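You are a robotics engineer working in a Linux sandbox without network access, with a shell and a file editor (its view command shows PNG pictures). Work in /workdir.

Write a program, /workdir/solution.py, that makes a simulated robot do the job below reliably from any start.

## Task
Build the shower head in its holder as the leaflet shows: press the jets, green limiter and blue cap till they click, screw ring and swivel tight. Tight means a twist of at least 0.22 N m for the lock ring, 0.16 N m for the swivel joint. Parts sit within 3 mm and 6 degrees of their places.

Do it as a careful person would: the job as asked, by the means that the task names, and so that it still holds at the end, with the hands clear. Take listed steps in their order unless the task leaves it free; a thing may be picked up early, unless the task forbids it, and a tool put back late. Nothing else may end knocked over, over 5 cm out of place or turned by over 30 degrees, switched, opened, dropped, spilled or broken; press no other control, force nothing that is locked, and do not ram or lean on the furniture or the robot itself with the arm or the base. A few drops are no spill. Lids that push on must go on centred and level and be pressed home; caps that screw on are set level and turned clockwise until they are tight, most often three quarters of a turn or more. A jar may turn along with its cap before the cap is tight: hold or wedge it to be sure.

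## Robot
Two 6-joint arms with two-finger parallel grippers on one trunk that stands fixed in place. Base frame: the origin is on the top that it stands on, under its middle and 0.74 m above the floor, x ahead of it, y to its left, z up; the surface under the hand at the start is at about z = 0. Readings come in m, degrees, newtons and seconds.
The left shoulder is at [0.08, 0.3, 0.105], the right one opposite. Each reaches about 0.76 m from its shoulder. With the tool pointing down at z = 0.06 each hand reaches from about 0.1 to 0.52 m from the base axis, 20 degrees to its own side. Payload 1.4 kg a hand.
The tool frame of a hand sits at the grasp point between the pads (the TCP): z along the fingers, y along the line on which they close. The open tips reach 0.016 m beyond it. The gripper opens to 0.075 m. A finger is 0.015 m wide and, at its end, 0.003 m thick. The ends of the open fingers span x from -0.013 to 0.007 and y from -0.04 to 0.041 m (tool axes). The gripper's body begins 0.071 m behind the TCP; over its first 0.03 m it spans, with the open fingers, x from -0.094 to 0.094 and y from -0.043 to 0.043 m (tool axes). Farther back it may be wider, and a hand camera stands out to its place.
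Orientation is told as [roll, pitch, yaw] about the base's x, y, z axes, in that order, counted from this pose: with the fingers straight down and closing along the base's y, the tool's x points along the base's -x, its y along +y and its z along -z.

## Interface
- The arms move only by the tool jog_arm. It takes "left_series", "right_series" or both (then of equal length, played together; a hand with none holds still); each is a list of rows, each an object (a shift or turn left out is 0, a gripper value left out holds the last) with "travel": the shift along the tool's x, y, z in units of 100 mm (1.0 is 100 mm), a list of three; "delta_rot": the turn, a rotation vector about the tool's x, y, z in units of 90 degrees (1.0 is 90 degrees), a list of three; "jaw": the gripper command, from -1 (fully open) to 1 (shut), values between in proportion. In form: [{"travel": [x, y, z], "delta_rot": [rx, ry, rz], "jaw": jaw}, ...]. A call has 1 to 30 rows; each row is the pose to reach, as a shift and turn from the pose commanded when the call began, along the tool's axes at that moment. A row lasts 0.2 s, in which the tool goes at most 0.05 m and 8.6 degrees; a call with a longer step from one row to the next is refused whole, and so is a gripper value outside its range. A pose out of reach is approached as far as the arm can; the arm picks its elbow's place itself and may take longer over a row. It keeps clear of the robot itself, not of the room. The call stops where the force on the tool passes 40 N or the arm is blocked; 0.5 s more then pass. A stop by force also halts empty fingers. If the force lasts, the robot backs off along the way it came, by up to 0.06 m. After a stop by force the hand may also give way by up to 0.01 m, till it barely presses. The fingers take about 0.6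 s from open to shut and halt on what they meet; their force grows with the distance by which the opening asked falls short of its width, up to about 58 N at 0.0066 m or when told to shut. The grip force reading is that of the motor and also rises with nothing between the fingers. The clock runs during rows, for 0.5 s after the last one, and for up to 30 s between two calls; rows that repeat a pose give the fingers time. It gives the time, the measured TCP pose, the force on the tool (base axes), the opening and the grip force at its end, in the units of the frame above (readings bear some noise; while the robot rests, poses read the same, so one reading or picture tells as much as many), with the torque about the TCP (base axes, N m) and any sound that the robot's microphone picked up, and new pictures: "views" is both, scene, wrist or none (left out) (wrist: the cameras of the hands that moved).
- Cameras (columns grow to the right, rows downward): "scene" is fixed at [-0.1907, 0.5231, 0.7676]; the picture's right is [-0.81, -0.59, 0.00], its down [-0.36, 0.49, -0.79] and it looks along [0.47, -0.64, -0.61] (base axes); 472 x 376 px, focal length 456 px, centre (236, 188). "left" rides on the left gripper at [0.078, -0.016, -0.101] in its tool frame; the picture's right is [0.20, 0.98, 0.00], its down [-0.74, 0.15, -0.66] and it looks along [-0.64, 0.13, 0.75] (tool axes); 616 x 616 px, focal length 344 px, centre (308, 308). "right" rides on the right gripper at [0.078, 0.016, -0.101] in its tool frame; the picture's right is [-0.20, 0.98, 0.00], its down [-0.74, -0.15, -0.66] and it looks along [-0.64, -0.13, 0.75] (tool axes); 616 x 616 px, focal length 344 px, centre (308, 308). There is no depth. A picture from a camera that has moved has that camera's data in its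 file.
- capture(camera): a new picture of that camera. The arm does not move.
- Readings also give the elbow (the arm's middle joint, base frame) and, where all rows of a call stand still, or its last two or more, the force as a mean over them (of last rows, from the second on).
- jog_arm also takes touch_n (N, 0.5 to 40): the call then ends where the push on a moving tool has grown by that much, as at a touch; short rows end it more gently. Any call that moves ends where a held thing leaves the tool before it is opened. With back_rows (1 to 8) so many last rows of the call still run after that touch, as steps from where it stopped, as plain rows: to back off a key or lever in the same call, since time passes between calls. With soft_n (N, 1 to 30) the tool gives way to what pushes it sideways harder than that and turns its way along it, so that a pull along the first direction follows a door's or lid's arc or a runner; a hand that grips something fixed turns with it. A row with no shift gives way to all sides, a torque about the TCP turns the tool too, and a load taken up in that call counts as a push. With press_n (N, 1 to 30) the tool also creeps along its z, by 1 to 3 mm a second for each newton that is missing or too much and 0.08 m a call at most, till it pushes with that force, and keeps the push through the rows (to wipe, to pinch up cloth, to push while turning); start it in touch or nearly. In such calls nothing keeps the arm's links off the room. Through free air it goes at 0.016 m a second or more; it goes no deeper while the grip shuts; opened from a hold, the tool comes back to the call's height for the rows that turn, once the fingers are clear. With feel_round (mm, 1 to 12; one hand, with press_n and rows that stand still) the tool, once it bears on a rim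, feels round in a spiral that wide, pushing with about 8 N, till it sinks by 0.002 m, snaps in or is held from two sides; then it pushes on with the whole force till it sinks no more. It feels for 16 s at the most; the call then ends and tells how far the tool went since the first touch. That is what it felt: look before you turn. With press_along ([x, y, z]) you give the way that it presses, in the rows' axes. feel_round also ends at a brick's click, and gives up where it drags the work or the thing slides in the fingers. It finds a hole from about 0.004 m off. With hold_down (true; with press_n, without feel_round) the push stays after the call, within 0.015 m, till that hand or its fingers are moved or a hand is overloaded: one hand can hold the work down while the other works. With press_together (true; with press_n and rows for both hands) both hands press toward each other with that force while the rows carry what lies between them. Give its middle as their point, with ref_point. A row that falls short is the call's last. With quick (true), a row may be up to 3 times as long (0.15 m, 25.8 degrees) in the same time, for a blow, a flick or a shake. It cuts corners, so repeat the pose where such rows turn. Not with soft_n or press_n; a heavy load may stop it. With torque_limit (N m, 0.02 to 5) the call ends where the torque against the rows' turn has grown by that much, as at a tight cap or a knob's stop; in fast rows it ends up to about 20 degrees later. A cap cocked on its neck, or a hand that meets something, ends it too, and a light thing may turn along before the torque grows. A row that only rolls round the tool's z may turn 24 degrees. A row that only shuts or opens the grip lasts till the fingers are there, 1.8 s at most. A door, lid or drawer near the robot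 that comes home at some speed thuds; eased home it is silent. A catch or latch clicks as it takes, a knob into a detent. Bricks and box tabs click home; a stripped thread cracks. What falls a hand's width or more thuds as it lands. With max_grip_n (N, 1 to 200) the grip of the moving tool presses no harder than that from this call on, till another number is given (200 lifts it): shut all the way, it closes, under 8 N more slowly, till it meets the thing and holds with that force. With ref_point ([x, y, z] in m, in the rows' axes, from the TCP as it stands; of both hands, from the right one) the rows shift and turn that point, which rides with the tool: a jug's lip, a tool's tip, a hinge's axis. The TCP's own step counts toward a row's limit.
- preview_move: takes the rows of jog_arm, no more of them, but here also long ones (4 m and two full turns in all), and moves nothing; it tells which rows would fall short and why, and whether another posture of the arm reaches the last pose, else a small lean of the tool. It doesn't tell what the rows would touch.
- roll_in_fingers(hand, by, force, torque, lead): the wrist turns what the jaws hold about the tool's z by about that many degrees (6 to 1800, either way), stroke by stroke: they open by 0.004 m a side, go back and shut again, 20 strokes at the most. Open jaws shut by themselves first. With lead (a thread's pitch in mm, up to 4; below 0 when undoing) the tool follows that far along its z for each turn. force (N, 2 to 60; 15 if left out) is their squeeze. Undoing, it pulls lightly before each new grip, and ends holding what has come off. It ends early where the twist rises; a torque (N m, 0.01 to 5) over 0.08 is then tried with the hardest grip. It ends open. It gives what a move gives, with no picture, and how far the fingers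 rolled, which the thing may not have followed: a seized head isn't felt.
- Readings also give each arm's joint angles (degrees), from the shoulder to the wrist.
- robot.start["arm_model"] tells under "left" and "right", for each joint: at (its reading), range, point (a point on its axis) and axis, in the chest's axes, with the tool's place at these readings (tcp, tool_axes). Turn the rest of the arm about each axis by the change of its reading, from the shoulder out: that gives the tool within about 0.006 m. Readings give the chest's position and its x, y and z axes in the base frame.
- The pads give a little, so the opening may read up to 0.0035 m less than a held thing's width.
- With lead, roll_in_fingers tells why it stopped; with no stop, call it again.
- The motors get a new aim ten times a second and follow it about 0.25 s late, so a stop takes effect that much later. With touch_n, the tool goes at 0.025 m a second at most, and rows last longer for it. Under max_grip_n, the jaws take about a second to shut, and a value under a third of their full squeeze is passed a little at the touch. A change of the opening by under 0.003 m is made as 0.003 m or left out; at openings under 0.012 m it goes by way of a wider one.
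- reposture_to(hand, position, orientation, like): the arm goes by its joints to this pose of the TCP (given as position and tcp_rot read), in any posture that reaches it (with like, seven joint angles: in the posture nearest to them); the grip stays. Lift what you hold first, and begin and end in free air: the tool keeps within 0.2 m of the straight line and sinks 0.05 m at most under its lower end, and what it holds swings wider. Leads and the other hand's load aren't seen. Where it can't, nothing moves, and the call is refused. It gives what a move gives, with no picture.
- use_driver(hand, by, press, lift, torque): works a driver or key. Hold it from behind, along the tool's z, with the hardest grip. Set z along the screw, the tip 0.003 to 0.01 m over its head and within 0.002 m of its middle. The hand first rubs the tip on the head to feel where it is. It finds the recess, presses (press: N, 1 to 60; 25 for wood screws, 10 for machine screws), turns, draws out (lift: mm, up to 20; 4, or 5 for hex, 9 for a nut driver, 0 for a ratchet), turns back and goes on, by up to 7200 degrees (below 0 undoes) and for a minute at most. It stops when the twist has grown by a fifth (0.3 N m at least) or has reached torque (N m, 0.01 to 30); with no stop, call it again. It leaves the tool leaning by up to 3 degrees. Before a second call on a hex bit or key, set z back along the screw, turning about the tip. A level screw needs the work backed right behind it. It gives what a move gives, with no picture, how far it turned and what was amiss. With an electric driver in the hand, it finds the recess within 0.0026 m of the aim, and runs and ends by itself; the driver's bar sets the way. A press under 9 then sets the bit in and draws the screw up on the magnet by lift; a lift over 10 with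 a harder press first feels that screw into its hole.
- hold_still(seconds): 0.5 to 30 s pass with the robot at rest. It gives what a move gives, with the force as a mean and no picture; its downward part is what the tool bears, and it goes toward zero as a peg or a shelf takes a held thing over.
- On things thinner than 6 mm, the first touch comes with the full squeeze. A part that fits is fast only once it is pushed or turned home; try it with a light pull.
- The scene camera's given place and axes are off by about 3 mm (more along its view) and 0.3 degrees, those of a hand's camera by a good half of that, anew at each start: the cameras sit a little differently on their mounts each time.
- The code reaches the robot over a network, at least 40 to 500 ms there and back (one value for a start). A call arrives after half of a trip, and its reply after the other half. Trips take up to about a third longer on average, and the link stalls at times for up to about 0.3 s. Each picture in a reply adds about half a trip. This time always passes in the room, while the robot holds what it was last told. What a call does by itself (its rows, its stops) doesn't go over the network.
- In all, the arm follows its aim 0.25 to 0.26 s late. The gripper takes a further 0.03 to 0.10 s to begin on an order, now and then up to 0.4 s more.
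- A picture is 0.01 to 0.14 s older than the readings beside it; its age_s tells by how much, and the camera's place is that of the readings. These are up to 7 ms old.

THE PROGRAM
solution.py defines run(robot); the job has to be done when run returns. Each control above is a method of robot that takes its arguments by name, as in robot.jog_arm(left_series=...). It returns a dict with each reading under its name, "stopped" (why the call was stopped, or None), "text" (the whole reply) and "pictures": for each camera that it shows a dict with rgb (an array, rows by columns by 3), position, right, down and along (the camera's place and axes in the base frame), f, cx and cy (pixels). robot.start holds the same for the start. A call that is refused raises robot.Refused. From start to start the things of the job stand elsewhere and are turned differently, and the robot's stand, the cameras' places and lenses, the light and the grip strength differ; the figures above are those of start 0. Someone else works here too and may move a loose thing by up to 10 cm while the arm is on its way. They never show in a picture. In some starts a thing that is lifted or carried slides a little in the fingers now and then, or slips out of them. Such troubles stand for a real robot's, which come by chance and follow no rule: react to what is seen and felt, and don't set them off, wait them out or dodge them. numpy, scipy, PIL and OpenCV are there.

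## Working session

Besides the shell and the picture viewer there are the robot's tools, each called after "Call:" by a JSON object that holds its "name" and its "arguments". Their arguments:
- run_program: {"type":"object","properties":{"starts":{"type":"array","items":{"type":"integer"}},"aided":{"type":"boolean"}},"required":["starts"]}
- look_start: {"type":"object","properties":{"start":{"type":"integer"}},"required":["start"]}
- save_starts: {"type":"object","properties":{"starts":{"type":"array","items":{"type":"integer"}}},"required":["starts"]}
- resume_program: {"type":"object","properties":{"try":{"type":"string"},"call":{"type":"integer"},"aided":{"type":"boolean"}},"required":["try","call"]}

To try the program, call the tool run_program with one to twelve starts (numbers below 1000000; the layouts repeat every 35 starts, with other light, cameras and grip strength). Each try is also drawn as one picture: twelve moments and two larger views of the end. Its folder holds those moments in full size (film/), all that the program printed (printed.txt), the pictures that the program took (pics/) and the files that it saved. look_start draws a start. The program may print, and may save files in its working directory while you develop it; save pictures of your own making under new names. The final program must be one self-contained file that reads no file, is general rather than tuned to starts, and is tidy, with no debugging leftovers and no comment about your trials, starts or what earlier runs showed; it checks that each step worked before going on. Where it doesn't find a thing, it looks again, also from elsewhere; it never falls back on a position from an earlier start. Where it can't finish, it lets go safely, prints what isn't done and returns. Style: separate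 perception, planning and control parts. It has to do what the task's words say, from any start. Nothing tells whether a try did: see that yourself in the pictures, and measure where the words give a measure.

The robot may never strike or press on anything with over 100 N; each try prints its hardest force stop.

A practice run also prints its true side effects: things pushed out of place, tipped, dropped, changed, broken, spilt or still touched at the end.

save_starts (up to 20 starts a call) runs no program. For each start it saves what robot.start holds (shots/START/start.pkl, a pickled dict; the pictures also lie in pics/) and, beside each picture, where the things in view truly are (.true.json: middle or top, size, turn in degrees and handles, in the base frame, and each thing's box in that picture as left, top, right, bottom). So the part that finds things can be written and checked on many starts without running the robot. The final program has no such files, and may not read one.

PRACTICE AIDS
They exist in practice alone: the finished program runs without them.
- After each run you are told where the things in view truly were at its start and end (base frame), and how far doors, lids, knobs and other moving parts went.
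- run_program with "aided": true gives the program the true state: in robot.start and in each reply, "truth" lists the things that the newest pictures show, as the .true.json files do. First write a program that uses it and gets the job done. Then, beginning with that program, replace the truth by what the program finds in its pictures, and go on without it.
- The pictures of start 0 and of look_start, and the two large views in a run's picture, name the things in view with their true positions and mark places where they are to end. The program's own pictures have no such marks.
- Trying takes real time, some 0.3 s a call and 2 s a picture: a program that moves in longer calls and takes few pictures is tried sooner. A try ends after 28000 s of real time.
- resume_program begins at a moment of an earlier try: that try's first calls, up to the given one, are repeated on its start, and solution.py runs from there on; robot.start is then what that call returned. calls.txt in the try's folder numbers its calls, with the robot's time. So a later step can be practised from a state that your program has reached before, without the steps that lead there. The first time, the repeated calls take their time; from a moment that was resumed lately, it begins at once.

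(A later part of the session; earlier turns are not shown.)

```bash
cd /workdir; cat dev/harness.py solution.py
```

```text
exec(open('/workdir/dev/lib.py').read())
_log=open('log.txt','w') if '/runs/' in os.getcwd() else None
if _log:
    import builtins
    def print(*a,**k): builtins.print(*a,**k,file=_log,flush=True)
class Rec:
    """records every call"""
    def __init__(s,robot,first=0):
        s._r=robot; s.start=robot.start; s.Refused=robot.Refused; s.n=first; s.truth={}; s.f=open('calls.pkl','wb'); s.keep('start',{},robot.start)
    def keep(s,name,kw,r):
        d=dict(r); d['pictures']={c:{**p,'rgb':cv2.imencode('.png',p['rgb'],[cv2.IMWRITE_PNG_COMPRESSION,1])[1]} for c,p in (r.get('pictures') or {}).items()}
        pickle.dump((s.n,name,kw,d),s.f); s.f.flush(); s.last=r
    def __getattr__(s,name):
        def call(**kw):
            s.n+=1; r=getattr(s._r,name)(**kw); s.keep(name,kw,r); return r
        return call
def load_calls(run):
    f=open(glob.glob(f'/workdir/runs/{run}*')[0]+'/calls.pkl','rb'); out={}
    while True:
        try: n,name,kw,d=pickle.load(f)
        except EOFError: return out
        out[n]=(name,kw,d)
def decode(d): return {**d,'pictures':{c:{**p,'rgb':cv2.imdecode(p['rgb'],1)} for c,p in d['pictures'].items()}}
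def extra(r): return ' | '.join(l for l in r['text'].split('\n') if not l.startswith(('left_','right_','chest','clock','right joints allow','left joints allow')))
def save_arm(arm,name,**more):
    cal=arm.calibration
    pickle.dump(dict(n=arm.robot.n,arm={k:v for k,v in vars(arm).items() if k not in('robot','linkage','calibration','reply')},cal=(cal.mount,cal.views,cal.values,cal.covariance),more=more),open(f'/workdir/tmp/{name}.pkl','wb'))
    print('saved',name,'at call',arm.robot.n)
def load_arm(robot,name):
    d=pickle.load(open(f'/workdir/tmp/{name}.pkl','rb')); arm=Arm.__new__(Arm); vars(arm).update(d['arm']); arm.robot=Rec(robot,d['n']); arm.linkage=Linkage(arm.side)
    arm.calibration=Calibration(arm.linkage,d['cal'][0]); arm.calibration.views=d['cal'][1]; arm.calibration.adopt(*d['cal'][2:]); arm.note(robot.start)
    return arm,d['more']
def truth_space(truth,skip=()):
    things=[]
    for i,t in enumerate(truth):
        if i in skip: continue
        c=t['centre']; P=shift((c[0],c[1],0))@about(UP,t['yaw']); s=np.array(t['size'])*1000
        if t['name']=='leaflet': things.append(([block(s[0]/2,s[1]/2,0,60),block(s[0]/2,s[1]/2-35,0,265)],P))
        elif 'plate' in t['name']: things.append((holder_body().solids,P@about(UP,90)))
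        elif 'shell' in t['name']: things.append(([block(60,60,0,12),cone((60,12),(17,36),4),cone((18,30),(18,48),8)],P))
        elif 'swivel' in t['name']: things.append(([cone((30,0),(30,32),8)],P))
        else: things.append(([cone((s[0]/2,0),(s[0]/2,s[2]),12)],P))
    return Space(things,np.array([[0,0,.03,.06],[-.02,0,.15,.04],[.06,-.3,.04,.06],[.06,.3,.04,.06]]))
def travel(arm,space,pose,look=False,load=None,margin=.015):
    q=arm.calibration.solve(pose); r=Router(arm.calibration,space,arm.width,load).route(arm.joints,q,margin)
    return arm.follow(r,look=look)
def view_holder(arm,H,body,learn=True):
    p=arm.picture(); cal=arm.calibration; guess=inverse(p.pose)@H; sd=np.sqrt(np.diag(cal.doubt(p.joints,H))); span=min(50,3+2.5*max(sd[:3])*344/guess[2,3])
    m=max((fit_edges(p,body,slide_onto_edges(p,body,about(UP,a)@guess,span),leeway(10,4),(10,6,4,2.5,2) if span>12 else (4,2.5,2)) for a in((-3,0,3) if span>20 else (0,))),key=lambda m:m.quality)
    if learn and m.quality>.6 and m.count>80: cal.learn(p.joints,m,H)
    return m,untwist(inverse(H)@p.pose@m.pose)*[1e3,1e3,1e3,57,57,57]
def status(arm,tag='',goal=None):
    r=arm.reply; h=arm.side; P=arm.pose
    e='' if goal is None else f'err {(P-goal)[:3,3]*1e3} {untwist(P@inverse(goal))[3:]*57.3}'
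    print(f"#{arm.robot.n} {tag} {e or P[:3,3]*1e3} F {r[h+'_contact_force']} T {r[h+'_torque']} w {r[h+'_width']} g {r[h+'_grasp_force']} {extra(r)}")
KIND={'jet insert':JET,'water spreader':SPREADER,'back shell':SHELL,'lock ring':RING,'flow limiter':LIMITER,'swivel joint':SWIVEL,'grit filter':FILTER,'dust cap':CAP}
def grasp_of(kind,lean,tip=None):
    """part pose in the tool frame (part x along the hand's yaw)"""
    s=math.sin(math.radians(lean)); x0=4*s; low=max((5.5-x0)*s,-(6+x0)*s)
    tool=shift((0,0,(kind.tip_height if tip is None else tip)+low*MM))@hand_turn(0,lean)@shift((-x0*MM,0,-16*MM))
    return inverse(tool)
def settle(arm,pose,tol=.0005,n=4,look=False,point=(0,0,.016)):
    for i in range(n):
        e=length(carry(arm.pose,point)-carry(pose,point))
        if e<tol: break
        arm.follow([arm.calibration.solve(pose)])
    return i
def track(arm,kind,P,cov,span=0):
    p=arm.picture(); g=inverse(p.pose)@P; cov=cov+np.linalg.inv(leeway(.5,.2)); g2=slide_onto_edges(p,kind.body,g,span) if span else g
    m=fit_edges(p,kind.body,g2,np.linalg.inv(cov),(4,2.5,2)); return p.pose@m.pose,np.linalg.inv(np.linalg.inv(cov)+m.information),m
def pick(arm,space,kind,c,yaw,lean,part_yaw=None,force=200,tip=None):
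    P=shift((c[0],c[1],0))@about(UP,yaw if part_yaw is None else part_yaw); G=grasp_of(kind,lean,tip); cov=np.linalg.inv(leeway((8,8,2),(.5,.5,5)))
    goal=lambda up:shift(P[:3,3]+UP*up)@about(UP,yaw)@inverse(G)
    arm.opening=min(OPEN,kind.grip_width+.024)
    travel(arm,space,goal(.05),look=True); p=arm.picture()
    for t in arm.reply.get('truth',[]):
        if KIND.get(t['name']) is kind and length(np.array(t['centre'][:2])-c[:2])<.105 and length(np.array(t['centre'][:2])-c[:2])>.005 and kind is not JET: print('moved',t); return pick(arm,space,kind,t['centre'],yaw,lean,part_yaw,force,tip)
    P,cov,m=track(arm,kind,P,cov,14); pass
    arm.follow(arm.line_to(goal(.015)),look=True); P,cov,m=track(arm,kind,P,cov)
    approach(arm,goal(0))
    P,cov,m=track(arm,kind,P,cov); print(' low',P[:3,3]*1e3,round(m.quality,2),m.count)
    held=inverse(arm.pose)@P; arm.grip(0,force); arm.follow(arm.line_to(goal(.04)),look=True)
    h2=in_hand(arm,kind,held); return h2
def in_hand(arm,kind,held):
    p=arm.picture(); M=arm.calibration.mount; g=inverse(M)@held
    m=fit_edges(p,kind.body,slide_onto_edges(p,kind.body,g,6),leeway(1.5,2),(4,2.5,2)); h2=M@m.pose
    print(' held',held[:3,3]*1e3,held[:3,2]*57.3,'->',h2[:3,3]*1e3,h2[:3,2]*57.3,round(m.quality,2),m.count); return h2
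def load_balls(kind,held):
    zs=np.linspace(0,kind.height,3)
    pts=[(r*math.cos(a),r*math.sin(a),z) for z in zs[:2] for r in(kind.radius*.6,kind.radius) for a in np.arange(8)*math.tau/8+math.pi/4]
    return np.c_[carry(held,pts),np.full(len(pts),.002)]
def joint_log(run,state,side='right'):
    C=load_calls(run); K=Linkage(side); aim=pickle.load(open(f'/workdir/tmp/{state}.pkl','rb'))['arm']['aim']; D={}
    for n,(name,kw,d) in C.items():
        if name=='jog_arm':
            r=kw[side+'_series'][-1]; aim=K.solve(K.pose(aim)@twist(np.r_[np.array(r['travel'])/10,np.array(r['delta_rot'])*math.pi/2]))
        if side+'_position' in d: D[n]=(aim,K.solve(pose_from_reading(d[side+'_position'],d[side+'_tcp_rot'])),np.r_[d[side+'_contact_force'],d[side+'_torque']])
    return C,D
def all_truth(start):
    seen={}
    for f in glob.glob(f'/workdir/shots/{start}/pics/*.true.json'):
        for t in json.load(open(f))['things']: seen[(t['name'],tuple(t['centre'][:2]))]=t
    return list(seen.values())
def views(arm,space,c,N,zs,gap,off=(18,35),seed=0):
    rng=np.random.default_rng(seed); out=[]; az=bearing(np.array(c)-arm.linkage.root); R=Router(arm.calibration,space,OPEN)
    for i in range(3000):
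        yaw=az+rng.uniform(-90,90); lean=rng.uniform(-10,35); z=rng.uniform(*zs)
        back=(z+.1)*math.tan(math.radians(lean+rng.uniform(*off)))-.1
        P=shift(np.array([c[0],c[1],z])+about(UP,yaw)[:3,:3]@[-back,rng.uniform(-.01,.01),0])@hand_turn(yaw,lean)
        q=arm.calibration.solve(P)
        if arm.linkage.room(q)>3 and R.gap(q)>gap: out.append((yaw,P))
        if len(out)>=N: break
    return [P for _,P in sorted(out,key=lambda a:a[0])]
def begin(robot,start,name):
    rec=Rec(robot); arm=Arm(rec,'right'); truth=all_truth(start); space=truth_space(truth)
    t=[t for t in truth if 'plate' in t['name']][0]; c=t['centre']; H=shift((c[0],c[1],0))@about(UP,t['yaw']+90); body=holder_body()
    arm.take_aim(); shots=[]
    for w in(.075,.04):
        arm.grip(w,look=True); shots.append((Picture(arm.reply['pictures']['right']),arm.width))
    arm.grip(OPEN); arm.calibration.mount=measure_mount('right',shots,arm.told_mount)
    for P in views(arm,space,c,7,(.12,.22),.04):
        travel(arm,space,P,look=True,margin=.03); m,e=view_holder(arm,H,body); print(rec.n,round(m.quality,2),m.count,e)
    save_arm(arm,name,H=H,truth=truth); return arm,dict(H=H,truth=truth)
def best_yaw(arm,space,place,G,ups,width,yaws=None,want=0):
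    az=bearing(place-arm.linkage.root); R=Router(arm.calibration,space,width); out=[]
    for yaw in (az+np.arange(-100,101,10) if yaws is None else yaws):
        qs=[arm.calibration.solve(shift(place+UP*u)@about(UP,yaw)@inverse(G)) for u in ups]
        room=min(map(arm.linkage.room,qs))
        if room>1: out.append((min(min(R.gaps(q)[1] for q in qs),.012)*1e3+min(room,8)*.5-abs(yaw-az-want)*.03,yaw,room))
    return max(out) if out else None
def near_truth(arm,H,r=.09): return [(t['name'][:5],t['centre'],t['tilt'],t['yaw']) for t in arm.reply.get('truth',[]) if length(np.array(t['centre'][:2])-H[:2,3])<r]
KP=np.array([80,80,80,10,10,10.])
def push_aim(arm,q,point,F,T=(0,0,0)):
    J=arm.linkage.jacobian(q+arm.calibration.errors(q),carry(inverse(arm.calibration.stand),point)); return q+np.degrees(J.T@np.r_[F,T]/KP)
class Job:
    def __init__(s,arm,kind,held,place,yaw,H): vars(s).update(locals()); s.place=np.array(place,float); s.off=np.zeros(3); s.tname=[k for k,v in KIND.items() if v is kind][0][:5]
    def goal(s,up,turn=0): return shift(s.place+s.off+UP*up)@about(UP,s.yaw+turn)@inverse(s.held)
    def q(s,up,turn=0): return s.arm.calibration.solve(s.goal(up,turn))
    def part(s): return ((s.arm.pose@s.held)[:3,3]-s.place)*1e3
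    def log(s,tag,r=.02):
        a=s.arm; R=a.reply; P=a.pose@s.held
        print(f"#{a.robot.n} {tag} part {s.part()} ax {P[:2,2]*57} yaw {bearing(P[:,0])-s.yaw:.1f} F {R['right_contact_force']} T {R['right_torque']} w {R['right_width']} {extra(R)}",[t[1:] for t in near_truth(a,shift(s.place),r) if t[0] in (s.tname,)][:2])
    def peck(s,depth=.006,n=10):
        for k in range(n):
            s.arm.glide([s.q(u) for u in np.linspace(.005,-depth,6)]); s.log('peck'); e=s.part()
            if e[2]<-3.2: return True
            s.off[:2]-=.5*e[:2]*MM
    def press(s,forces,look=False):
        q=s.arm.joints; p=(s.arm.pose@s.held)[:3,3]
        for F in forces:
            s.arm.send([push_aim(s.arm,q,p,-UP*F)]*2,look=look); s.log(f'press {F}')
            if 'heard' in s.arm.reply['text']: break
    def release(s,up=.03,open=.02):
        a=s.arm; a.send([a.reading]*2); a.grip(min(OPEN,s.kind.grip_width+open)); a.follow(a.line_to(shift(UP*up)@a.pose),look=True); s.log('released')
def fetch(arm,more,name,c,place,lean,space=None,body=None,yaws=None,part_yaw=None,pyaws=None,up=.02,tip=None,want=0):
    kind=KIND[name]; H=more['H']; space=space or truth_space(more['truth']); G=grasp_of(kind,lean,tip); c=np.array([c[0],c[1],0.])
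    others=[t for t in more['truth'] if length(np.array(t['centre'][:2])-c[:2])>.01]; sp=truth_space(others); more['truth']=others
    a=best_yaw(arm,sp,c,G,(0,.05),min(OPEN,kind.grip_width+.024),pyaws); b=best_yaw(arm,sp,np.array(place),G,(0,up),kind.grip_width+.02,yaws,want); print(name,np.array(a),np.array(b))
    held=pick(arm,space,kind,c,a[1],lean,part_yaw,tip=tip); job=Job(arm,kind,held,place,b[1]+(0 if part_yaw is None else part_yaw-a[1]),H)
    travel(arm,sp,job.goal(up),look=True,load=load_balls(kind,held),margin=.012)
    m,e=view_holder(arm,H,body or holder_body()); print('holder',round(m.quality,2),m.count,e); job.held=in_hand(arm,kind,held); return job
def pics(run,ns,crop=(150,100,470,420),sc=1.5,cols=3,cam='right',gamma=.7):
    C=load_calls(run); ims=[]
    for n in ns:
        p=Picture(decode(C[n][2])['pictures'][cam]); ims.append(draw(p,[],sc=sc,crop=crop,gamma=gamma,text=str(n)))
    tile(ims,cols)
def approach(arm,pose,rise=.006,n=4,tol=(.001,.0007),look=False):
    off=UP*.001; tip=(0,0,.016)
    for k in range(n):
        arm.glide([arm.calibration.solve(shift(off+UP*u)@pose) for u in np.linspace(rise,0,3)]); e=carry(arm.pose,tip)-carry(pose,tip)
        if length(e[:2])<tol[0] and abs(e[2])<tol[1]: break
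        off=off-e*.7
    print('   approach',k+1,e*1e3)
def built_space(more,top):
    sp=truth_space(more['truth']); H=more['H']
    ex=Space([([block(60,60,0,36),cone((60,35.5),(12.5,57),4),cone((19,50),(19,80),12),cone((10 if top<100 else 18,80),(10 if top<100 else 18,top),12)],H)],sp.balls)
    sp.firsts=np.r_[sp.firsts,ex.firsts[1:]-1+len(sp.limits)]; sp.normals=np.vstack([sp.normals,ex.normals[1:]]); sp.limits=np.r_[sp.limits,ex.limits[1:]]; return sp
def screw(job,span,limit,pitch=.002):
    arm=job.arm; total=0
    for stroke in range(14):
        job.off=job.part()*MM
        qs=[job.q(-pitch*t/360,-t) for t in range(5,span+1,5)]
        ok=arm.send([push_aim(arm,a,job.place,-UP*3) for a in arm.aims_for(qs)],look=True,torque_limit=limit); job.log('turned')
        turned=wrapped(job.yaw-bearing((arm.pose@job.held)[:,0])); job.off*=0; job.place[2]-=pitch*turned/360; total+=turned
        if not ok: print('total',total); return turned
        arm.send([arm.reading]*2); arm.grip(job.kind.grip_width+.014); arm.follow([job.q(.003,t) for t in range(10-span,1,10)])
        approach(arm,job.goal(0),.003); arm.grip(0)
def tighten(job,turned,limit,step=2):
    arm=job.arm; job.off=job.part()*MM
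    for turn in np.arange(-turned,-turned-45,-step):
        q=job.q(0,turn); arm.send([push_aim(arm,arm.aims_for([q])[0],job.place,-UP*3)]*2,look=True); print(f'{turn:.0f}',arm.reply['right_torque'][2],arm.width,extra(arm.reply),[t[3] for t in near_truth(arm,job.H,.02) if t[0]==job.tname],end='; ')
        if arm.reply['right_torque'][2]>limit or 'heard' in arm.reply['text']: break
    print()
def survey_data(run):
    d=pickle.load(open(glob.glob(f'/workdir/runs/{run}*')[0]+'/meta.pkl','rb')); C=load_calls(run); cal=Calibration(Linkage('right'),d['cal'][0]); cal.adopt(*d['cal'][1:]); d['pics']=[]; d['calibration']=cal
    for tag,side,n,q,w,tr in d['meta']:
        p=Picture(decode(C[n][2])['pictures'][side]); cover_gripper(p,side,w,cal.mount); p.joints,p.pose,p.tag,p.truth=q,cal.camera(q),tag,tr; d['pics'].append(p)
    return d
exec(open('/workdir/dev/harness.py').read())
def sight(arm,R,point,dist,yw,lw,gap):
    az=bearing(point-arm.linkage.root); M=arm.calibration.mount; d=unit((-.36,-.05*arm.linkage.sign,1)); C=[]
    for yaw,lean in itertools.product(range(-100,101,20),range(-10,51,10)):
        C.append((abs(yaw-yw)/3+abs(lean-lw),shift(point)@hand_turn(az+yaw,lean)@shift(-M[:3,3]-dist*d)))
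    for _,P in sorted(C,key=lambda c:c[0]):
        q=arm.calibration.solve(P)
        if arm.linkage.room(q)>3 and R.gap(q)>gap: return q
def run(robot):
    rec=Rec(robot); start=int(os.getcwd().split('start')[-1]); arm,left=Arm(rec,'right'),Arm(rec,'left'); meta=[]
    def snap(a,tag): meta.append((tag,a.side,rec.n,a.joints.copy(),a.width,a.reply.get('truth'))); 
    for a in(left,arm):
        a.calibration.mount=measure_mount(a.side,[(Picture(robot.start['pictures'][a.side]),a.width)],a.told_mount)
        a.follow([a.joints-(0,42,0,0,0,0)]); a.take_aim()
    HIGH=np.array([0,-38,104,84,90,0.]); print(arm.linkage.pose(HIGH))
    left.follow([HIGH+(-30,0,0,0,0,0)]); truth={}
    for az in(-55,-20,15,50,80):
        arm.follow([HIGH+(az,0,0,0,0,0)],look=True); snap(arm,'high'); print(extra(arm.reply),end='')
        for t in arm.reply['truth']: truth[(t['name'],tuple(t['centre'][:2]))]=t
    truth=list(truth.values()); truth+=[t for t in all_truth(start%35) if not any(length(np.array(u['centre'])-t['centre'])<.02 for u in truth)]
    space=truth_space(truth); space.balls=np.vstack([TRUNK_BALLS,*arm_balls(left.calibration,left.joints,hand_balls('left',OPEN,None))]); R=Router(arm.calibration,space,OPEN)
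    t=[t for t in truth if 'plate' in t['name']][0]; c=t['centre']; H=shift((c[0],c[1],0))@about(UP,t['yaw']+90); body=holder_body()
    def go(point,dist,yw,lw,gap,tag):
        q=sight(arm,R,np.array(point),dist,yw,lw,gap)
        if q is None: print('no view',tag); return
        try: arm.follow(R.route(arm.joints,q,.03),look=True)
        except Trouble as e: print(e); return
        snap(arm,tag); print(extra(arm.reply),end=''); return True
    for yw,lw,d in((0,20,.33),(-60,10,.28),(-30,35,.25),(30,0,.26),(70,25,.27)):
        if go(H[:3,3]+UP*.02,d,yw,lw,.04,'holder'): m,e=view_holder(arm,H,body); print(rec.n,round(m.quality,2),m.count,e)
    for x,y in((.2,-.05),(.38,.08),(.5,-.1),(.5,-.45),(.3,-.58),(.18,-.4)): go((x,y,0),.32,0,10,.04,'grid')
    for t in truth:
        if t['name'] in('swivel joint','back shell'): go((*t['centre'][:2],.02),.2,0,10,.02,t['name'])
    cal=arm.calibration
    pickle.dump(dict(meta=meta,H=H,truth=truth,cal=(cal.mount,cal.values,cal.covariance),left=(left.calibration.mount,left.joints)),open('meta.pkl','wb'))
```

Call:
{"name": "run_program", "arguments": {"starts": [35,36,38,40,43,44,46,53,57,60,65,69], "aided": true}}

```text
start 35: the program ran to its end; ended at 45 s after 22 calls; force stops 0; side effects: none; picture: runs/026_start35/film.png
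truly, at the start (base frame, m): water spreader middle [0.205, 0.003, 0.007], turned -6.0 degrees; back shell middle [0.333, -0.458, 0.024], turned -99.0 degrees; grit filter middle [0.276, -0.101, 0.011], turned -126.0 degrees; jet insert middle [0.398, 0.168, 0.01], turned -61.0 degrees; jet insert middle [0.158, -0.088, 0.01], turned 179.0 degrees; jet insert middle [0.18, -0.166, 0.01], turned 125.0 degrees; lock ring middle [0.462, -0.468, 0.006], turned -149.0 degrees; dust cap middle [0.377, -0.01, 0.009], turned 96.0 degrees; shower face plate middle [0.31, -0.258, 0.053], turned -90.0 degrees; leaflet middle [0.578, -0.191, 0.133], turned -94.0 degrees
truly, at the end (base frame, m): water spreader middle [0.205, 0.003, 0.007], turned -6.0 degrees; back shell middle [0.333, -0.458, 0.024], turned -99.0 degrees; grit filter middle [0.276, -0.101, 0.011], turned -126.0 degrees; jet insert middle [0.398, 0.168, 0.01], turned -61.0 degrees; jet insert middle [0.158, -0.088, 0.01], turned 179.0 degrees; jet insert middle [0.18, -0.166, 0.01], turned 125.0 degrees; flow limiter middle [0.236, -0.438, 0.008], turned 113.0 degrees; swivel joint middle [0.17, -0.501, 0.016], turned -4.0 degrees; shower face plate middle [0.31, -0.258, 0.053], turned -90.0 degrees

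start 36: the program ran to its end; ended at 47 s after 22 calls; force stops 0; side effects: none; picture: runs/026_start36/film.png
truly, at the start (base frame, m): water spreader middle [0.408, 0.056, 0.007], turned -57.0 degrees; back shell middle [0.445, -0.277, 0.024], turned 91.0 degrees; grit filter middle [0.386, 0.318, 0.011], turned 23.0 degrees; jet insert middle [0.565, 0.233, 0.01], turned 103.0 degrees; jet insert middle [0.476, -0.106, 0.01], turned -128.0 degrees; jet insert middle [0.224, -0.163, 0.01], turned 57.0 degrees; jet insert middle [0.278, 0.178, 0.01], turned 101.0 degrees; lock ring middle [0.327, -0.332, 0.006], turned -41.0 degrees; flow limiter middle [0.493, -0.386, 0.008], turned 14.0 degrees; swivel joint middle [0.235, -0.236, 0.016], turned -48.0 degrees; dust cap middle [0.31, 0.079, 0.009], turned 54.0 degrees; shower face plate middle [0.36, -0.108, 0.053], turned -90.0 degrees; leaflet middle [0.637, -0.086, 0.133], turned -86.0 degrees
truly, at the end (base frame, m): water spreader middle [0.408, 0.056, 0.007], turned -57.0 degrees; back shell middle [0.445, -0.277, 0.024], turned 91.0 degrees; grit filter middle [0.386, 0.318, 0.011], turned 23.0 degrees; jet insert middle [0.565, 0.233, 0.01], turned 103.0 degrees; jet insert middle [0.476, -0.106, 0.01], turned -128.0 degrees; jet insert middle [0.224, -0.163, 0.01], turned 57.0 degrees; jet insert middle [0.278, 0.178, 0.01], turned 101.0 degrees; lock ring middle [0.327, -0.332, 0.006], turned -41.0 degrees; flow limiter middle [0.493, -0.386, 0.008], turned 14.0 degrees; swivel joint middle [0.235, -0.236, 0.016], turned -48.0 degrees; dust cap middle [0.31, 0.079, 0.009], turned 54.0 degrees; shower face plate middle [0.36, -0.108, 0.053], turned -90.0 degrees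; leaflet middle [0.637, -0.086, 0.133], turned -86.0 degrees

start 38: the program ran to its end; ended at 54 s after 22 calls; force stops 0; side effects: none; picture: runs/026_start38/film.png
truly, at the start (base frame, m): water spreader middle [0.411, 0.146, 0.007], turned -79.0 degrees; back shell middle [0.41, -0.331, 0.024], turned -108.0 degrees; grit filter middle [0.478, -0.132, 0.011], turned -86.0 degrees; jet insert middle [0.355, 0.258, 0.01], turned -164.0 degrees; jet insert middle [0.213, 0.064, 0.01], turned -4.0 degrees; jet insert middle [0.22, 0.169, 0.01], turned -46.0 degrees; jet insert middle [0.268, 0.045, 0.01], turned -104.0 degrees; lock ring middle [0.154, -0.348, 0.006], turned 66.0 degrees; flow limiter middle [0.24, -0.136, 0.008], turned 118.0 degrees; swivel joint middle [0.379, -0.467, 0.016], turned 53.0 degrees; dust cap middle [0.35, 0.049, 0.009], turned -33.0 degrees; shower face plate middle [0.36, -0.108, 0.053], turned -90.0 degrees; leaflet middle [0.64, -0.061, 0.133], turned -85.0 degrees
truly, at the end (base frame, m): water spreader middle [0.411, 0.146, 0.007], turned -79.0 degrees; back shell middle [0.41, -0.331, 0.024], turned -108.0 degrees; grit filter middle [0.478, -0.132, 0.011], turned -86.0 degrees; jet insert middle [0.355, 0.258, 0.01], turned -164.0 degrees; jet insert middle [0.213, 0.064, 0.01], turned -4.0 degrees; jet insert middle [0.22, 0.169, 0.01], turned -46.0 degrees; jet insert middle [0.268, 0.045, 0.01], turned -104.0 degrees; flow limiter middle [0.24, -0.136, 0.008], turned 118.0 degrees; swivel joint middle [0.379, -0.467, 0.016], turned 53.0 degrees; dust cap middle [0.35, 0.049, 0.009], turned -33.0 degrees; shower face plate middle [0.36, -0.108, 0.053], turned -90.0 degrees

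start 40: the program ran to its end; ended at 50 s after 22 calls; force stops 0; side effects: none; picture: runs/026_start40/film.png
truly, at the start (base frame, m): water spreader middle [0.402, 0.125, 0.007], turned -66.0 degrees; back shell middle [0.366, -0.365, 0.024], turned -7.0 degrees; grit filter middle [0.355, 0.036, 0.011], turned -170.0 degrees; jet insert middle [0.426, 0.213, 0.01], turned -58.0 degrees; jet insert middle [0.243, -0.053, 0.01], turned 82.0 degrees; jet insert middle [0.23, -0.216, 0.01], turned -68.0 degrees; jet insert middle [0.498, 0.258, 0.01], turned 105.0 degrees; flow limiter middle [0.261, -0.314, 0.008], turned 156.0 degrees; swivel joint middle [0.203, -0.311, 0.016], turned 36.0 degrees; dust cap middle [0.199, -0.115, 0.009], turned -22.0 degrees; shower face plate middle [0.36, -0.108, 0.053], turned -90.0 degrees; leaflet middle [0.646, -0.124, 0.133], turned -87.0 degrees
truly, at the end (base frame, m): water spreader middle [0.402, 0.125, 0.007], turned -66.0 degrees; back shell middle [0.366, -0.365, 0.024], turned -7.0 degrees; grit filter middle [0.355, 0.036, 0.011], turned -170.0 degrees; jet insert middle [0.426, 0.213, 0.01], turned -58.0 degrees; jet insert middle [0.243, -0.053, 0.01], turned 82.0 degrees; jet insert middle [0.23, -0.216, 0.01], turned -68.0 degrees; jet insert middle [0.498, 0.258, 0.01], turned 105.0 degrees; lock ring middle [0.168, -0.419, 0.006], turned -1.0 degrees; flow limiter middle [0.261, -0.314, 0.008], turned 156.0 degrees; swivel joint middle [0.203, -0.311, 0.016], turned 36.0 degrees; dust cap middle [0.199, -0.115, 0.009], turned -22.0 degrees; shower face plate middle [0.36, -0.108, 0.053], turned -90.0 degrees

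start 43: the program ran to its end; ended at 56 s after 22 calls; force stops 2, the hardest at 40 N; side effects: none; picture: runs/026_start43/film.png
truly, at the start (base frame, m): water spreader middle [0.328, 0.21, 0.007], turned 39.0 degrees; back shell middle [0.148, 0.117, 0.024], turned -140.0 degrees; grit filter middle [0.379, -0.078, 0.011], turned 126.0 degrees; jet insert middle [0.487, 0.323, 0.01], turned 51.0 degrees; jet insert middle [0.435, 0.18, 0.01], turned 107.0 degrees; jet insert middle [0.355, 0.353, 0.01], turned -73.0 degrees; jet insert middle [0.496, 0.252, 0.01], turned 4.0 degrees; lock ring middle [0.449, -0.02, 0.006], turned -59.0 degrees; flow limiter middle [0.102, -0.113, 0.008], turned -21.0 degrees; swivel joint middle [0.231, -0.208, 0.016], turned 148.0 degrees; dust cap middle [0.569, 0.153, 0.009], turned 77.0 degrees; leaflet middle [0.513, -0.172, 0.133], turned -131.0 degrees; shower face plate middle [0.319, 0.022, 0.053], turned -135.0 degrees
truly, at the end (base frame, m): water spreader middle [0.328, 0.21, 0.007], turned 39.0 degrees; back shell middle [0.148, 0.117, 0.024], turned -140.0 degrees; grit filter middle [0.379, -0.078, 0.011], turned 126.0 degrees; jet insert middle [0.487, 0.323, 0.01], turned 51.0 degrees; jet insert middle [0.435, 0.18, 0.01], turned 107.0 degrees; jet insert middle [0.355, 0.353, 0.01], turned -73.0 degrees; jet insert middle [0.496, 0.252, 0.01], turned 4.0 degrees; lock ring middle [0.449, -0.02, 0.006], turned -59.0 degrees; flow limiter middle [0.102, -0.113, 0.008], turned -21.0 degrees; swivel joint middle [0.231, -0.208, 0.016], turned 148.0 degrees; dust cap middle [0.569, 0.153, 0.009], turned 77.0 degrees; shower face plate middle [0.319, 0.022, 0.053], turned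 -135.0 degrees; leaflet middle [0.513, -0.172, 0.133], turned -131.0 degrees

start 44: the program ran to its end; ended at 46 s after 22 calls; force stops 0; side effects: none; picture: runs/026_start44/film.png
truly, at the start (base frame, m): water spreader middle [0.181, 0.064, 0.007], turned -19.0 degrees; back shell middle [0.324, -0.237, 0.024], turned -90.0 degrees; grit filter middle [0.421, -0.04, 0.011], turned 95.0 degrees; jet insert middle [0.186, -0.095, 0.01], turned 75.0 degrees; jet insert middle [0.453, 0.188, 0.01], turned 153.0 degrees; jet insert middle [0.381, 0.287, 0.01], turned -89.0 degrees; jet insert middle [0.42, -0.167, 0.01], turned -15.0 degrees; lock ring middle [0.388, 0.143, 0.006], turned -130.0 degrees; flow limiter middle [0.222, -0.2, 0.008], turned 119.0 degrees; swivel joint middle [0.366, -0.385, 0.016], turned 111.0 degrees; dust cap middle [0.285, 0.129, 0.009], turned 116.0 degrees; leaflet middle [0.574, -0.127, 0.133], turned -92.0 degrees; shower face plate middle [0.31, -0.058, 0.053], turned -90.0 degrees
truly, at the end (base frame, m): water spreader middle [0.181, 0.064, 0.007], turned -19.0 degrees; back shell middle [0.324, -0.237, 0.024], turned -90.0 degrees; grit filter middle [0.421, -0.04, 0.011], turned 95.0 degrees; jet insert middle [0.186, -0.095, 0.01], turned 75.0 degrees; jet insert middle [0.453, 0.188, 0.01], turned 153.0 degrees; jet insert middle [0.381, 0.287, 0.01], turned -89.0 degrees; jet insert middle [0.42, -0.167, 0.01], turned -15.0 degrees; lock ring middle [0.388, 0.143, 0.006], turned -130.0 degrees; flow limiter middle [0.222, -0.2, 0.008], turned 119.0 degrees; swivel joint middle [0.366, -0.385, 0.016], turned 111.0 degrees; dust cap middle [0.285, 0.129, 0.009], turned 116.0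 degrees; leaflet middle [0.574, -0.127, 0.133], turned -92.0 degrees; shower face plate middle [0.31, -0.058, 0.053], turned -90.0 degrees

start 46: the program ran to its end; ended at 48 s after 21 calls; force stops 0; side effects: none; picture: runs/026_start46/film.png
truly, at the start (base frame, m): water spreader middle [0.355, 0.159, 0.007], turned 37.0 degrees; back shell middle [0.787, 0.077, 0.024], turned 178.0 degrees; grit filter middle [0.391, -0.205, 0.011], turned 167.0 degrees; jet insert middle [0.416, -0.096, 0.01], turned -144.0 degrees; jet insert middle [0.262, -0.192, 0.01], turned 178.0 degrees; jet insert middle [0.691, 0.003, 0.01], turned 170.0 degrees; jet insert middle [0.468, -0.115, 0.01], turned 158.0 degrees; lock ring middle [0.733, -0.116, 0.006], turned 129.0 degrees; flow limiter middle [0.438, 0.012, 0.008], turned 116.0 degrees; swivel joint middle [0.531, 0.134, 0.016], turned 136.0 degrees; dust cap middle [0.359, -0.028, 0.009], turned -134.0 degrees; leaflet middle [0.645, 0.287, 0.133], turned -3.0 degrees; shower face plate middle [0.558, 0.01, 0.053], turned 0.0 degrees
truly, at the end (base frame, m): water spreader middle [0.355, 0.159, 0.007], turned 37.0 degrees; back shell middle [0.787, 0.077, 0.024], turned 178.0 degrees; grit filter middle [0.391, -0.205, 0.011], turned 167.0 degrees; jet insert middle [0.416, -0.096, 0.01], turned -144.0 degrees; jet insert middle [0.262, -0.192, 0.01], turned 178.0 degrees; jet insert middle [0.691, 0.003, 0.01], turned 170.0 degrees; jet insert middle [0.468, -0.115, 0.01], turned 158.0 degrees; lock ring middle [0.733, -0.116, 0.006], turned 129.0 degrees; flow limiter middle [0.438, 0.012, 0.008], turned 116.0 degrees; swivel joint middle [0.531, 0.134, 0.016], turned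 136.0 degrees; dust cap middle [0.359, -0.028, 0.009], turned -134.0 degrees; shower face plate middle [0.558, 0.01, 0.053], turned 0.0 degrees; leaflet middle [0.645, 0.287, 0.133], turned -3.0 degrees

start 53: the program ran to its end; ended at 48 s after 22 calls; force stops 0; side effects: none; picture: runs/026_start53/film.png
truly, at the start (base frame, m): water spreader middle [0.291, 0.082, 0.007], turned -106.0 degrees; back shell middle [0.327, -0.649, 0.024], turned -5.0 degrees; grit filter middle [0.252, -0.099, 0.011], turned -1.0 degrees; jet insert middle [0.472, -0.317, 0.01], turned 177.0 degrees; jet insert middle [0.34, -0.027, 0.01], turned 34.0 degrees; jet insert middle [0.432, -0.168, 0.01], turned -76.0 degrees; jet insert middle [0.411, -0.001, 0.01], turned 146.0 degrees; lock ring middle [0.234, -0.419, 0.006], turned -162.0 degrees; flow limiter middle [0.179, -0.552, 0.008], turned -127.0 degrees; swivel joint middle [0.154, -0.356, 0.016], turned -60.0 degrees; dust cap middle [0.236, -0.169, 0.009], turned 133.0 degrees; shower face plate middle [0.36, -0.308, 0.053], turned -90.0 degrees; leaflet middle [0.615, -0.281, 0.133], turned -92.0 degrees
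truly, at the end (base frame, m): water spreader middle [0.291, 0.082, 0.007], turned -106.0 degrees; back shell middle [0.327, -0.649, 0.024], turned -5.0 degrees; grit filter middle [0.252, -0.099, 0.011], turned -1.0 degrees; jet insert middle [0.472, -0.317, 0.01], turned 177.0 degrees; jet insert middle [0.34, -0.027, 0.01], turned 34.0 degrees; jet insert middle [0.432, -0.168, 0.01], turned -76.0 degrees; jet insert middle [0.411, -0.001, 0.01], turned 146.0 degrees; lock ring middle [0.234, -0.419, 0.006], turned -162.0 degrees; flow limiter middle [0.179, -0.552, 0.008], turned -127.0 degrees; swivel joint middle [0.154, -0.356, 0.016], turned -60.0 degrees; dust cap middle [0.236, -0.169, 0.009], turned 133.0 degrees; shower face plate middle [0.36, -0.308, 0.053], turned -90.0 degrees

start 57: the program ran to its end; ended at 51 s after 21 calls; force stops 0; side effects: none; picture: runs/026_start57/film.png
truly, at the start (base frame, m): water spreader middle [0.298, 0.085, 0.007], turned -3.0 degrees; back shell middle [0.356, -0.454, 0.024], turned -69.0 degrees; grit filter middle [0.357, -0.088, 0.011], turned -87.0 degrees; jet insert middle [0.135, -0.251, 0.01], turned 163.0 degrees; jet insert middle [0.218, -0.393, 0.01], turned -101.0 degrees; jet insert middle [0.266, -0.094, 0.01], turned 3.0 degrees; jet insert middle [0.174, -0.145, 0.01], turned 151.0 degrees; lock ring middle [0.155, -0.499, 0.006], turned 64.0 degrees; flow limiter middle [0.414, -0.157, 0.008], turned -43.0 degrees; swivel joint middle [0.213, -0.568, 0.016], turned -15.0 degrees; dust cap middle [0.474, 0.048, 0.009], turned -39.0 degrees; shower face plate middle [0.31, -0.258, 0.053], turned -90.0 degrees; leaflet middle [0.57, -0.208, 0.133], turned -88.0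 degrees
truly, at the end (base frame, m): water spreader middle [0.298, 0.085, 0.007], turned -3.0 degrees; back shell middle [0.356, -0.454, 0.024], turned -69.0 degrees; grit filter middle [0.357, -0.088, 0.011], turned -87.0 degrees; jet insert middle [0.135, -0.251, 0.01], turned 163.0 degrees; jet insert middle [0.218, -0.393, 0.01], turned -101.0 degrees; jet insert middle [0.266, -0.094, 0.01], turned 3.0 degrees; jet insert middle [0.174, -0.145, 0.01], turned 151.0 degrees; lock ring middle [0.155, -0.499, 0.006], turned 64.0 degrees; flow limiter middle [0.414, -0.157, 0.008], turned -43.0 degrees; swivel joint middle [0.213, -0.568, 0.016], turned -15.0 degrees; dust cap middle [0.474, 0.048, 0.009], turned -39.0 degrees; shower face plate middle [0.31, -0.258, 0.053], turned -90.0 degrees

start 60: the program ran to its end; ended at 51 s after 22 calls; force stops 0; side effects: none; picture: runs/026_start60/film.png
truly, at the start (base frame, m): water spreader middle [0.265, -0.174, 0.007], turned -88.0 degrees; back shell middle [0.637, -0.333, 0.024], turned -94.0 degrees; jet insert middle [0.572, -0.106, 0.01], turned 116.0 degrees; jet insert middle [0.326, 0.042, 0.01], turned 87.0 degrees; jet insert middle [0.238, 0.069, 0.01], turned 133.0 degrees; jet insert middle [0.137, -0.152, 0.01], turned -136.0 degrees; lock ring middle [0.479, -0.229, 0.006], turned 98.0 degrees; flow limiter middle [0.355, -0.423, 0.008], turned 113.0 degrees; swivel joint middle [0.443, -0.303, 0.016], turned -5.0 degrees; dust cap middle [0.106, 0.024, 0.009], turned -6.0 degrees; shower face plate middle [0.402, -0.105, 0.053], turned -45.0 degrees; leaflet middle [0.61, 0.078, 0.133], turned -46.0 degrees
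truly, at the end (base frame, m): water spreader middle [0.265, -0.174, 0.007], turned -88.0 degrees; back shell middle [0.637, -0.333, 0.024], turned -94.0 degrees; jet insert middle [0.572, -0.106, 0.01], turned 116.0 degrees; jet insert middle [0.326, 0.042, 0.01], turned 87.0 degrees; jet insert middle [0.238, 0.069, 0.01], turned 133.0 degrees; jet insert middle [0.137, -0.152, 0.01], turned -136.0 degrees; lock ring middle [0.479, -0.229, 0.006], turned 98.0 degrees; flow limiter middle [0.355, -0.423, 0.008], turned 113.0 degrees; swivel joint middle [0.443, -0.303, 0.016], turned -5.0 degrees; dust cap middle [0.106, 0.024, 0.009], turned -6.0 degrees; shower face plate middle [0.402, -0.105, 0.053], turned -45.0 degrees; leaflet middle [0.61, 0.078, 0.133], turned -46.0 degrees

start 65: the program ran to its end; ended at 47 s after 22 calls; force stops 0; side effects: none; picture: runs/026_start65/film.png
truly, at the start (base frame, m): water spreader middle [0.536, 0.295, 0.007], turned 30.0 degrees; back shell middle [0.438, -0.251, 0.024], turned -86.0 degrees; grit filter middle [0.134, 0.041, 0.011], turned -138.0 degrees; jet insert middle [0.186, -0.004, 0.01], turned 64.0 degrees; jet insert middle [0.349, 0.146, 0.01], turned -167.0 degrees; jet insert middle [0.433, 0.125, 0.01], turned 47.0 degrees; jet insert middle [0.405, 0.262, 0.01], turned -147.0 degrees; lock ring middle [0.232, -0.294, 0.006], turned -26.0 degrees; flow limiter middle [0.263, -0.163, 0.008], turned 43.0 degrees; swivel joint middle [0.467, -0.073, 0.016], turned -10.0 degrees; dust cap middle [0.204, 0.376, 0.009], turned -143.0 degrees; shower face plate middle [0.36, -0.008, 0.053], turned -90.0 degrees; leaflet middle [0.618, -0.047, 0.133], turned -91.0 degrees
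truly, at the end (base frame, m): water spreader middle [0.536, 0.295, 0.007], turned 30.0 degrees; back shell middle [0.438, -0.251, 0.024], turned -86.0 degrees; grit filter middle [0.134, 0.041, 0.011], turned -138.0 degrees; jet insert middle [0.186, -0.004, 0.01], turned 64.0 degrees; jet insert middle [0.349, 0.146, 0.01], turned -167.0 degrees; jet insert middle [0.433, 0.125, 0.01], turned 47.0 degrees; jet insert middle [0.405, 0.262, 0.01], turned -147.0 degrees; lock ring middle [0.232, -0.294, 0.006], turned -26.0 degrees; flow limiter middle [0.263, -0.163, 0.008], turned 43.0 degrees; swivel joint middle [0.467, -0.073, 0.016], turned -10.0 degrees; shower face plate middle [0.36, -0.008, 0.053], turned -90.0 degrees; leaflet middle [0.618, -0.047, 0.133], turned -91.0 degrees

start 69: the program ran to its end; ended at 53 s after 21 calls; force stops 0; side effects: none; picture: runs/026_start69/film.png
truly, at the start (base frame, m): water spreader middle [0.221, 0.089, 0.007], turned 45.0 degrees; back shell middle [0.685, 0.094, 0.024], turned -90.0 degrees; grit filter middle [0.259, -0.118, 0.011], turned -22.0 degrees; jet insert middle [0.391, 0.135, 0.01], turned 47.0 degrees; jet insert middle [0.384, -0.107, 0.01], turned 4.0 degrees; jet insert middle [0.335, 0.123, 0.01], turned 100.0 degrees; jet insert middle [0.397, 0.003, 0.01], turned 11.0 degrees; lock ring middle [0.735, -0.034, 0.006], turned -127.0 degrees; flow limiter middle [0.62, 0.185, 0.008], turned -13.0 degrees; swivel joint middle [0.513, -0.127, 0.016], turned -165.0 degrees; dust cap middle [0.156, -0.078, 0.009], turned 20.0 degrees; shower face plate middle [0.508, 0.06, 0.053], turned 0.0 degrees; leaflet middle [0.591, 0.316, 0.133], turned 0.0 degrees
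truly, at the end (base frame, m): water spreader middle [0.221, 0.089, 0.007], turned 45.0 degrees; back shell middle [0.685, 0.094, 0.024], turned -90.0 degrees; grit filter middle [0.259, -0.118, 0.011], turned -22.0 degrees; jet insert middle [0.391, 0.135, 0.01], turned 47.0 degrees; jet insert middle [0.384, -0.107, 0.01], turned 4.0 degrees; jet insert middle [0.335, 0.123, 0.01], turned 100.0 degrees; jet insert middle [0.397, 0.003, 0.01], turned 11.0 degrees; lock ring middle [0.735, -0.034, 0.006], turned -127.0 degrees; flow limiter middle [0.62, 0.185, 0.008], turned -13.0 degrees; swivel joint middle [0.513, -0.127, 0.016], turned -165.0 degrees; dust cap middle [0.156, -0.078, 0.009], turned 20.0 degrees; shower face plate middle [0.508, 0.06, 0.053], turned 0.0 degrees; leaflet middle [0.591, 0.316, 0.133], turned 0.0 degrees
```

```bash
cd /workdir; for d in runs/026_*; do echo "== $d"; tail -n +5 $d/log.txt | cut -c1-330; done | head -150; cat runs/026_start43/calls.txt | cut -c1-220
```

```text
== runs/026_start35
11 0.94 375 [ 1.59 -7.14  0.02  0.    0.   -2.71]
12 0.92 350 [-1.11  1.34 -0.65 -0.38  0.32  0.18]
13 0.91 322 [ 0.25  0.32  0.09  0.24 -0.08  0.09]
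14 0.89 371 [-1.76 -0.51 -0.08 -0.14  0.12  0.02]
15 0.95 341 [ 1.02  0.13  0.47 -0.28 -0.31 -0.04]
no view grid
== runs/026_start36
11 0.87 335 [ 1.28  6.14  1.5   1.42 -0.3  -0.78]
12 0.9 357 [ 0.29  0.14  0.29 -0.11  0.26  0.09]
13 0.83 368 [-0.25  0.28  1.16  0.27  0.03 -0.03]
14 0.89 316 [-0.48  0.37  0.14 -0.18  0.09 -0.02]
15 0.88 358 [ 0.98 -0.29 -0.31  0.33  0.21  0.  ]
no view grid
== runs/026_start38
11 0.94 335 [-4.99 17.89  4.88  4.5   1.31 -1.89]
12 0.94 374 [ 0.1   0.35 -0.74  0.09 -0.04  0.  ]
13 0.88 368 [-0.48 -0.3   0.46  0.01 -0.03 -0.02]
14 0.93 335 [-0.28  0.24 -0.32  0.08  0.08  0.02]
15 0.94 358 [ 0.42  0.07 -0.2   0.01  0.01  0.07]
no view grid
== runs/026_start40
11 0.93 339 [-8.85  4.76 -2.57  1.65  2.44  0.1 ]
12 0.93 374 [-0.13  1.23 -0.81  0.12  0.11  0.13]
13 0.89 368 [ 0.35 -0.17  0.09 -0.18  0.02  0.02]
14 0.93 321 [-0.8   1.9  -0.39  0.18  0.02  0.12]
15 0.93 358 [ 0.5   0.29  0.37  0.02 -0.08 -0.04]
no view grid
== runs/026_start43
11 0.95 370 [-8.24 14.23  9.26  2.72  1.11 -2.31]
12 0.93 330 [-0.69  0.24 -0.25  0.11 -0.17  0.15]
13 0.94 306 [ 0.36 -0.5   0.97  0.16 -0.11 -0.16]
14 0.94 355 [ 0.2   0.25 -0.52  0.14  0.04  0.01]
15 0.92 359 [ 0.51  0.84  0.67  0.15  0.1  -0.01]
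stops so far: 1, the hardest at 40 N | stopped in row 25 (right hand): the force on the tool passed its limit at 40 N (the readings are from after the stop); the commanded pose is now the measured onestops so far: 2, the hardest at 40 N | stopped in row 8 (right hand): the force on the tool passed its limit at 40 N (the readings
stops so far: 2, the hardest at 40 Nstops so far: 2, the hardest at 40 N
== runs/026_start44
11 0.94 329 [-1.12 -0.72 -1.35  0.2   0.67  0.32]
12 0.93 372 [ 0.51 -0.18  0.4  -0.16 -0.04  0.16]
13 0.91 369 [-0.39  0.62  0.45  0.05 -0.08 -0.09]
14 0.94 341 [-0.21 -0.23  0.07  0.14  0.1   0.09]
15 0.93 368 [ 0.85  0.43 -0.32 -0.05 -0.1  -0.02]
no view grid
== runs/026_start46
11 0.9 318 [ 2.26 -4.14  1.48 -1.15  0.48  0.63]
12 0.89 370 [-0.08 -0.68  0.59 -0.05 -0.01 -0.05]
13 0.81 369 [ 0.04  1.17  0.21  0.2   0.04 -0.05]
14 0.9 315 [ 0.26  0.28 -0.43 -0.   -0.26  0.18]
15 0.89 324 [-0.01 -0.29  0.31 -0.01 -0.13  0.04]
no view grid
no view back shell
== runs/026_start53
11 0.96 375 [-6.95 -9.11 -5.15 -1.76  1.91 -0.65]
12 0.92 323 [ 1.6  -0.51 -0.13 -0.31 -0.19 -0.02]
13 0.94 307 [-0.13  0.38 -0.06  0.02 -0.02 -0.08]
14 0.94 356 [ 0.66  0.27 -0.12  0.11 -0.05  0.06]
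15 0.94 305 [ 1.   -0.5  -0.33  0.07 -0.15  0.01]
no view grid
== runs/026_start57
no view holder
11 0.91 338 [-4.79  9.63 -1.51  1.9   1.3   1.66]
12 0.88 322 [-0.87  0.33  0.36 -0.2   0.21 -0.13]
13 0.92 364 [ 1.06  0.06  0.28  0.08 -0.24  0.05]
14 0.91 343 [ 0.09 -0.91  0.33  0.18 -0.13 -0.13]
no view grid
== runs/026_start60
11 0.93 372 [ 6.57 -4.62  3.9  -2.3  -0.57  2.48]
12 0.91 354 [-0.01  0.39 -0.25  0.18  0.1   0.22]
13 0.9 308 [ 0.68  0.26  1.1  -0.07  0.01 -0.24]
14 0.91 372 [-0.17  0.16 -0.62  0.13 -0.04  0.12]
15 0.93 325 [ 0.28 -0.57 -0.32 -0.1  -0.15 -0.02]
no view grid
== runs/026_start65
11 0.91 321 [ 3.69 13.34  7.63  2.31 -1.17 -1.6 ]
12 0.91 369 [-1.07  1.48 -0.32  0.23  0.29 -0.02]
13 0.87 369 [-0.19  0.19  0.92  0.23 -0.07 -0.05]
14 0.91 342 [-0.66  0.73 -0.13  0.09  0.15  0.11]
15 0.88 368 [ 0.02  0.92  0.75  0.31  0.09 -0.03]
no view grid
== runs/026_start69
11 0.94 314 [14.01 -4.56 11.98 -1.73 -2.67 -0.64]
12 0.92 358 [ 1.82  0.94 -0.05  0.07  0.03  0.15]
13 0.91 355 [-0.59 -0.78  0.01 -0.09  0.15  0.04]
14 0.95 332 [ 1.43  1.51 -0.03  0.11 -0.25  0.13]
15 0.3 375 [-0.09 -5.85  4.04 -0.83 -0.94  0.16]
no view grid
no view back shell
1 2.2 s jog_arm
2 3.1 s reposture_to
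3 5.0 s jog_arm
4 5.8 s reposture_to
5 7.7 s jog_arm
6 10.1 s jog_arm
7 12.1 s jog_arm
8 14.0 s jog_arm
9 16.0 s jog_arm
10 17.8 s jog_arm
11 20.4 s jog_arm
12 22.8 s jog_arm
13 24.4 s jog_arm
14 27.2 s jog_arm
15 29.5 s jog_arm
16 31.9 s jog_arm
17 34.0 s jog_arm
18 36.9 s jog_arm
19 43.0 s jog_arm
20 45.4 s jog_arm
21 52.4 s jog_arm
22 56.0 s jog_arm
```

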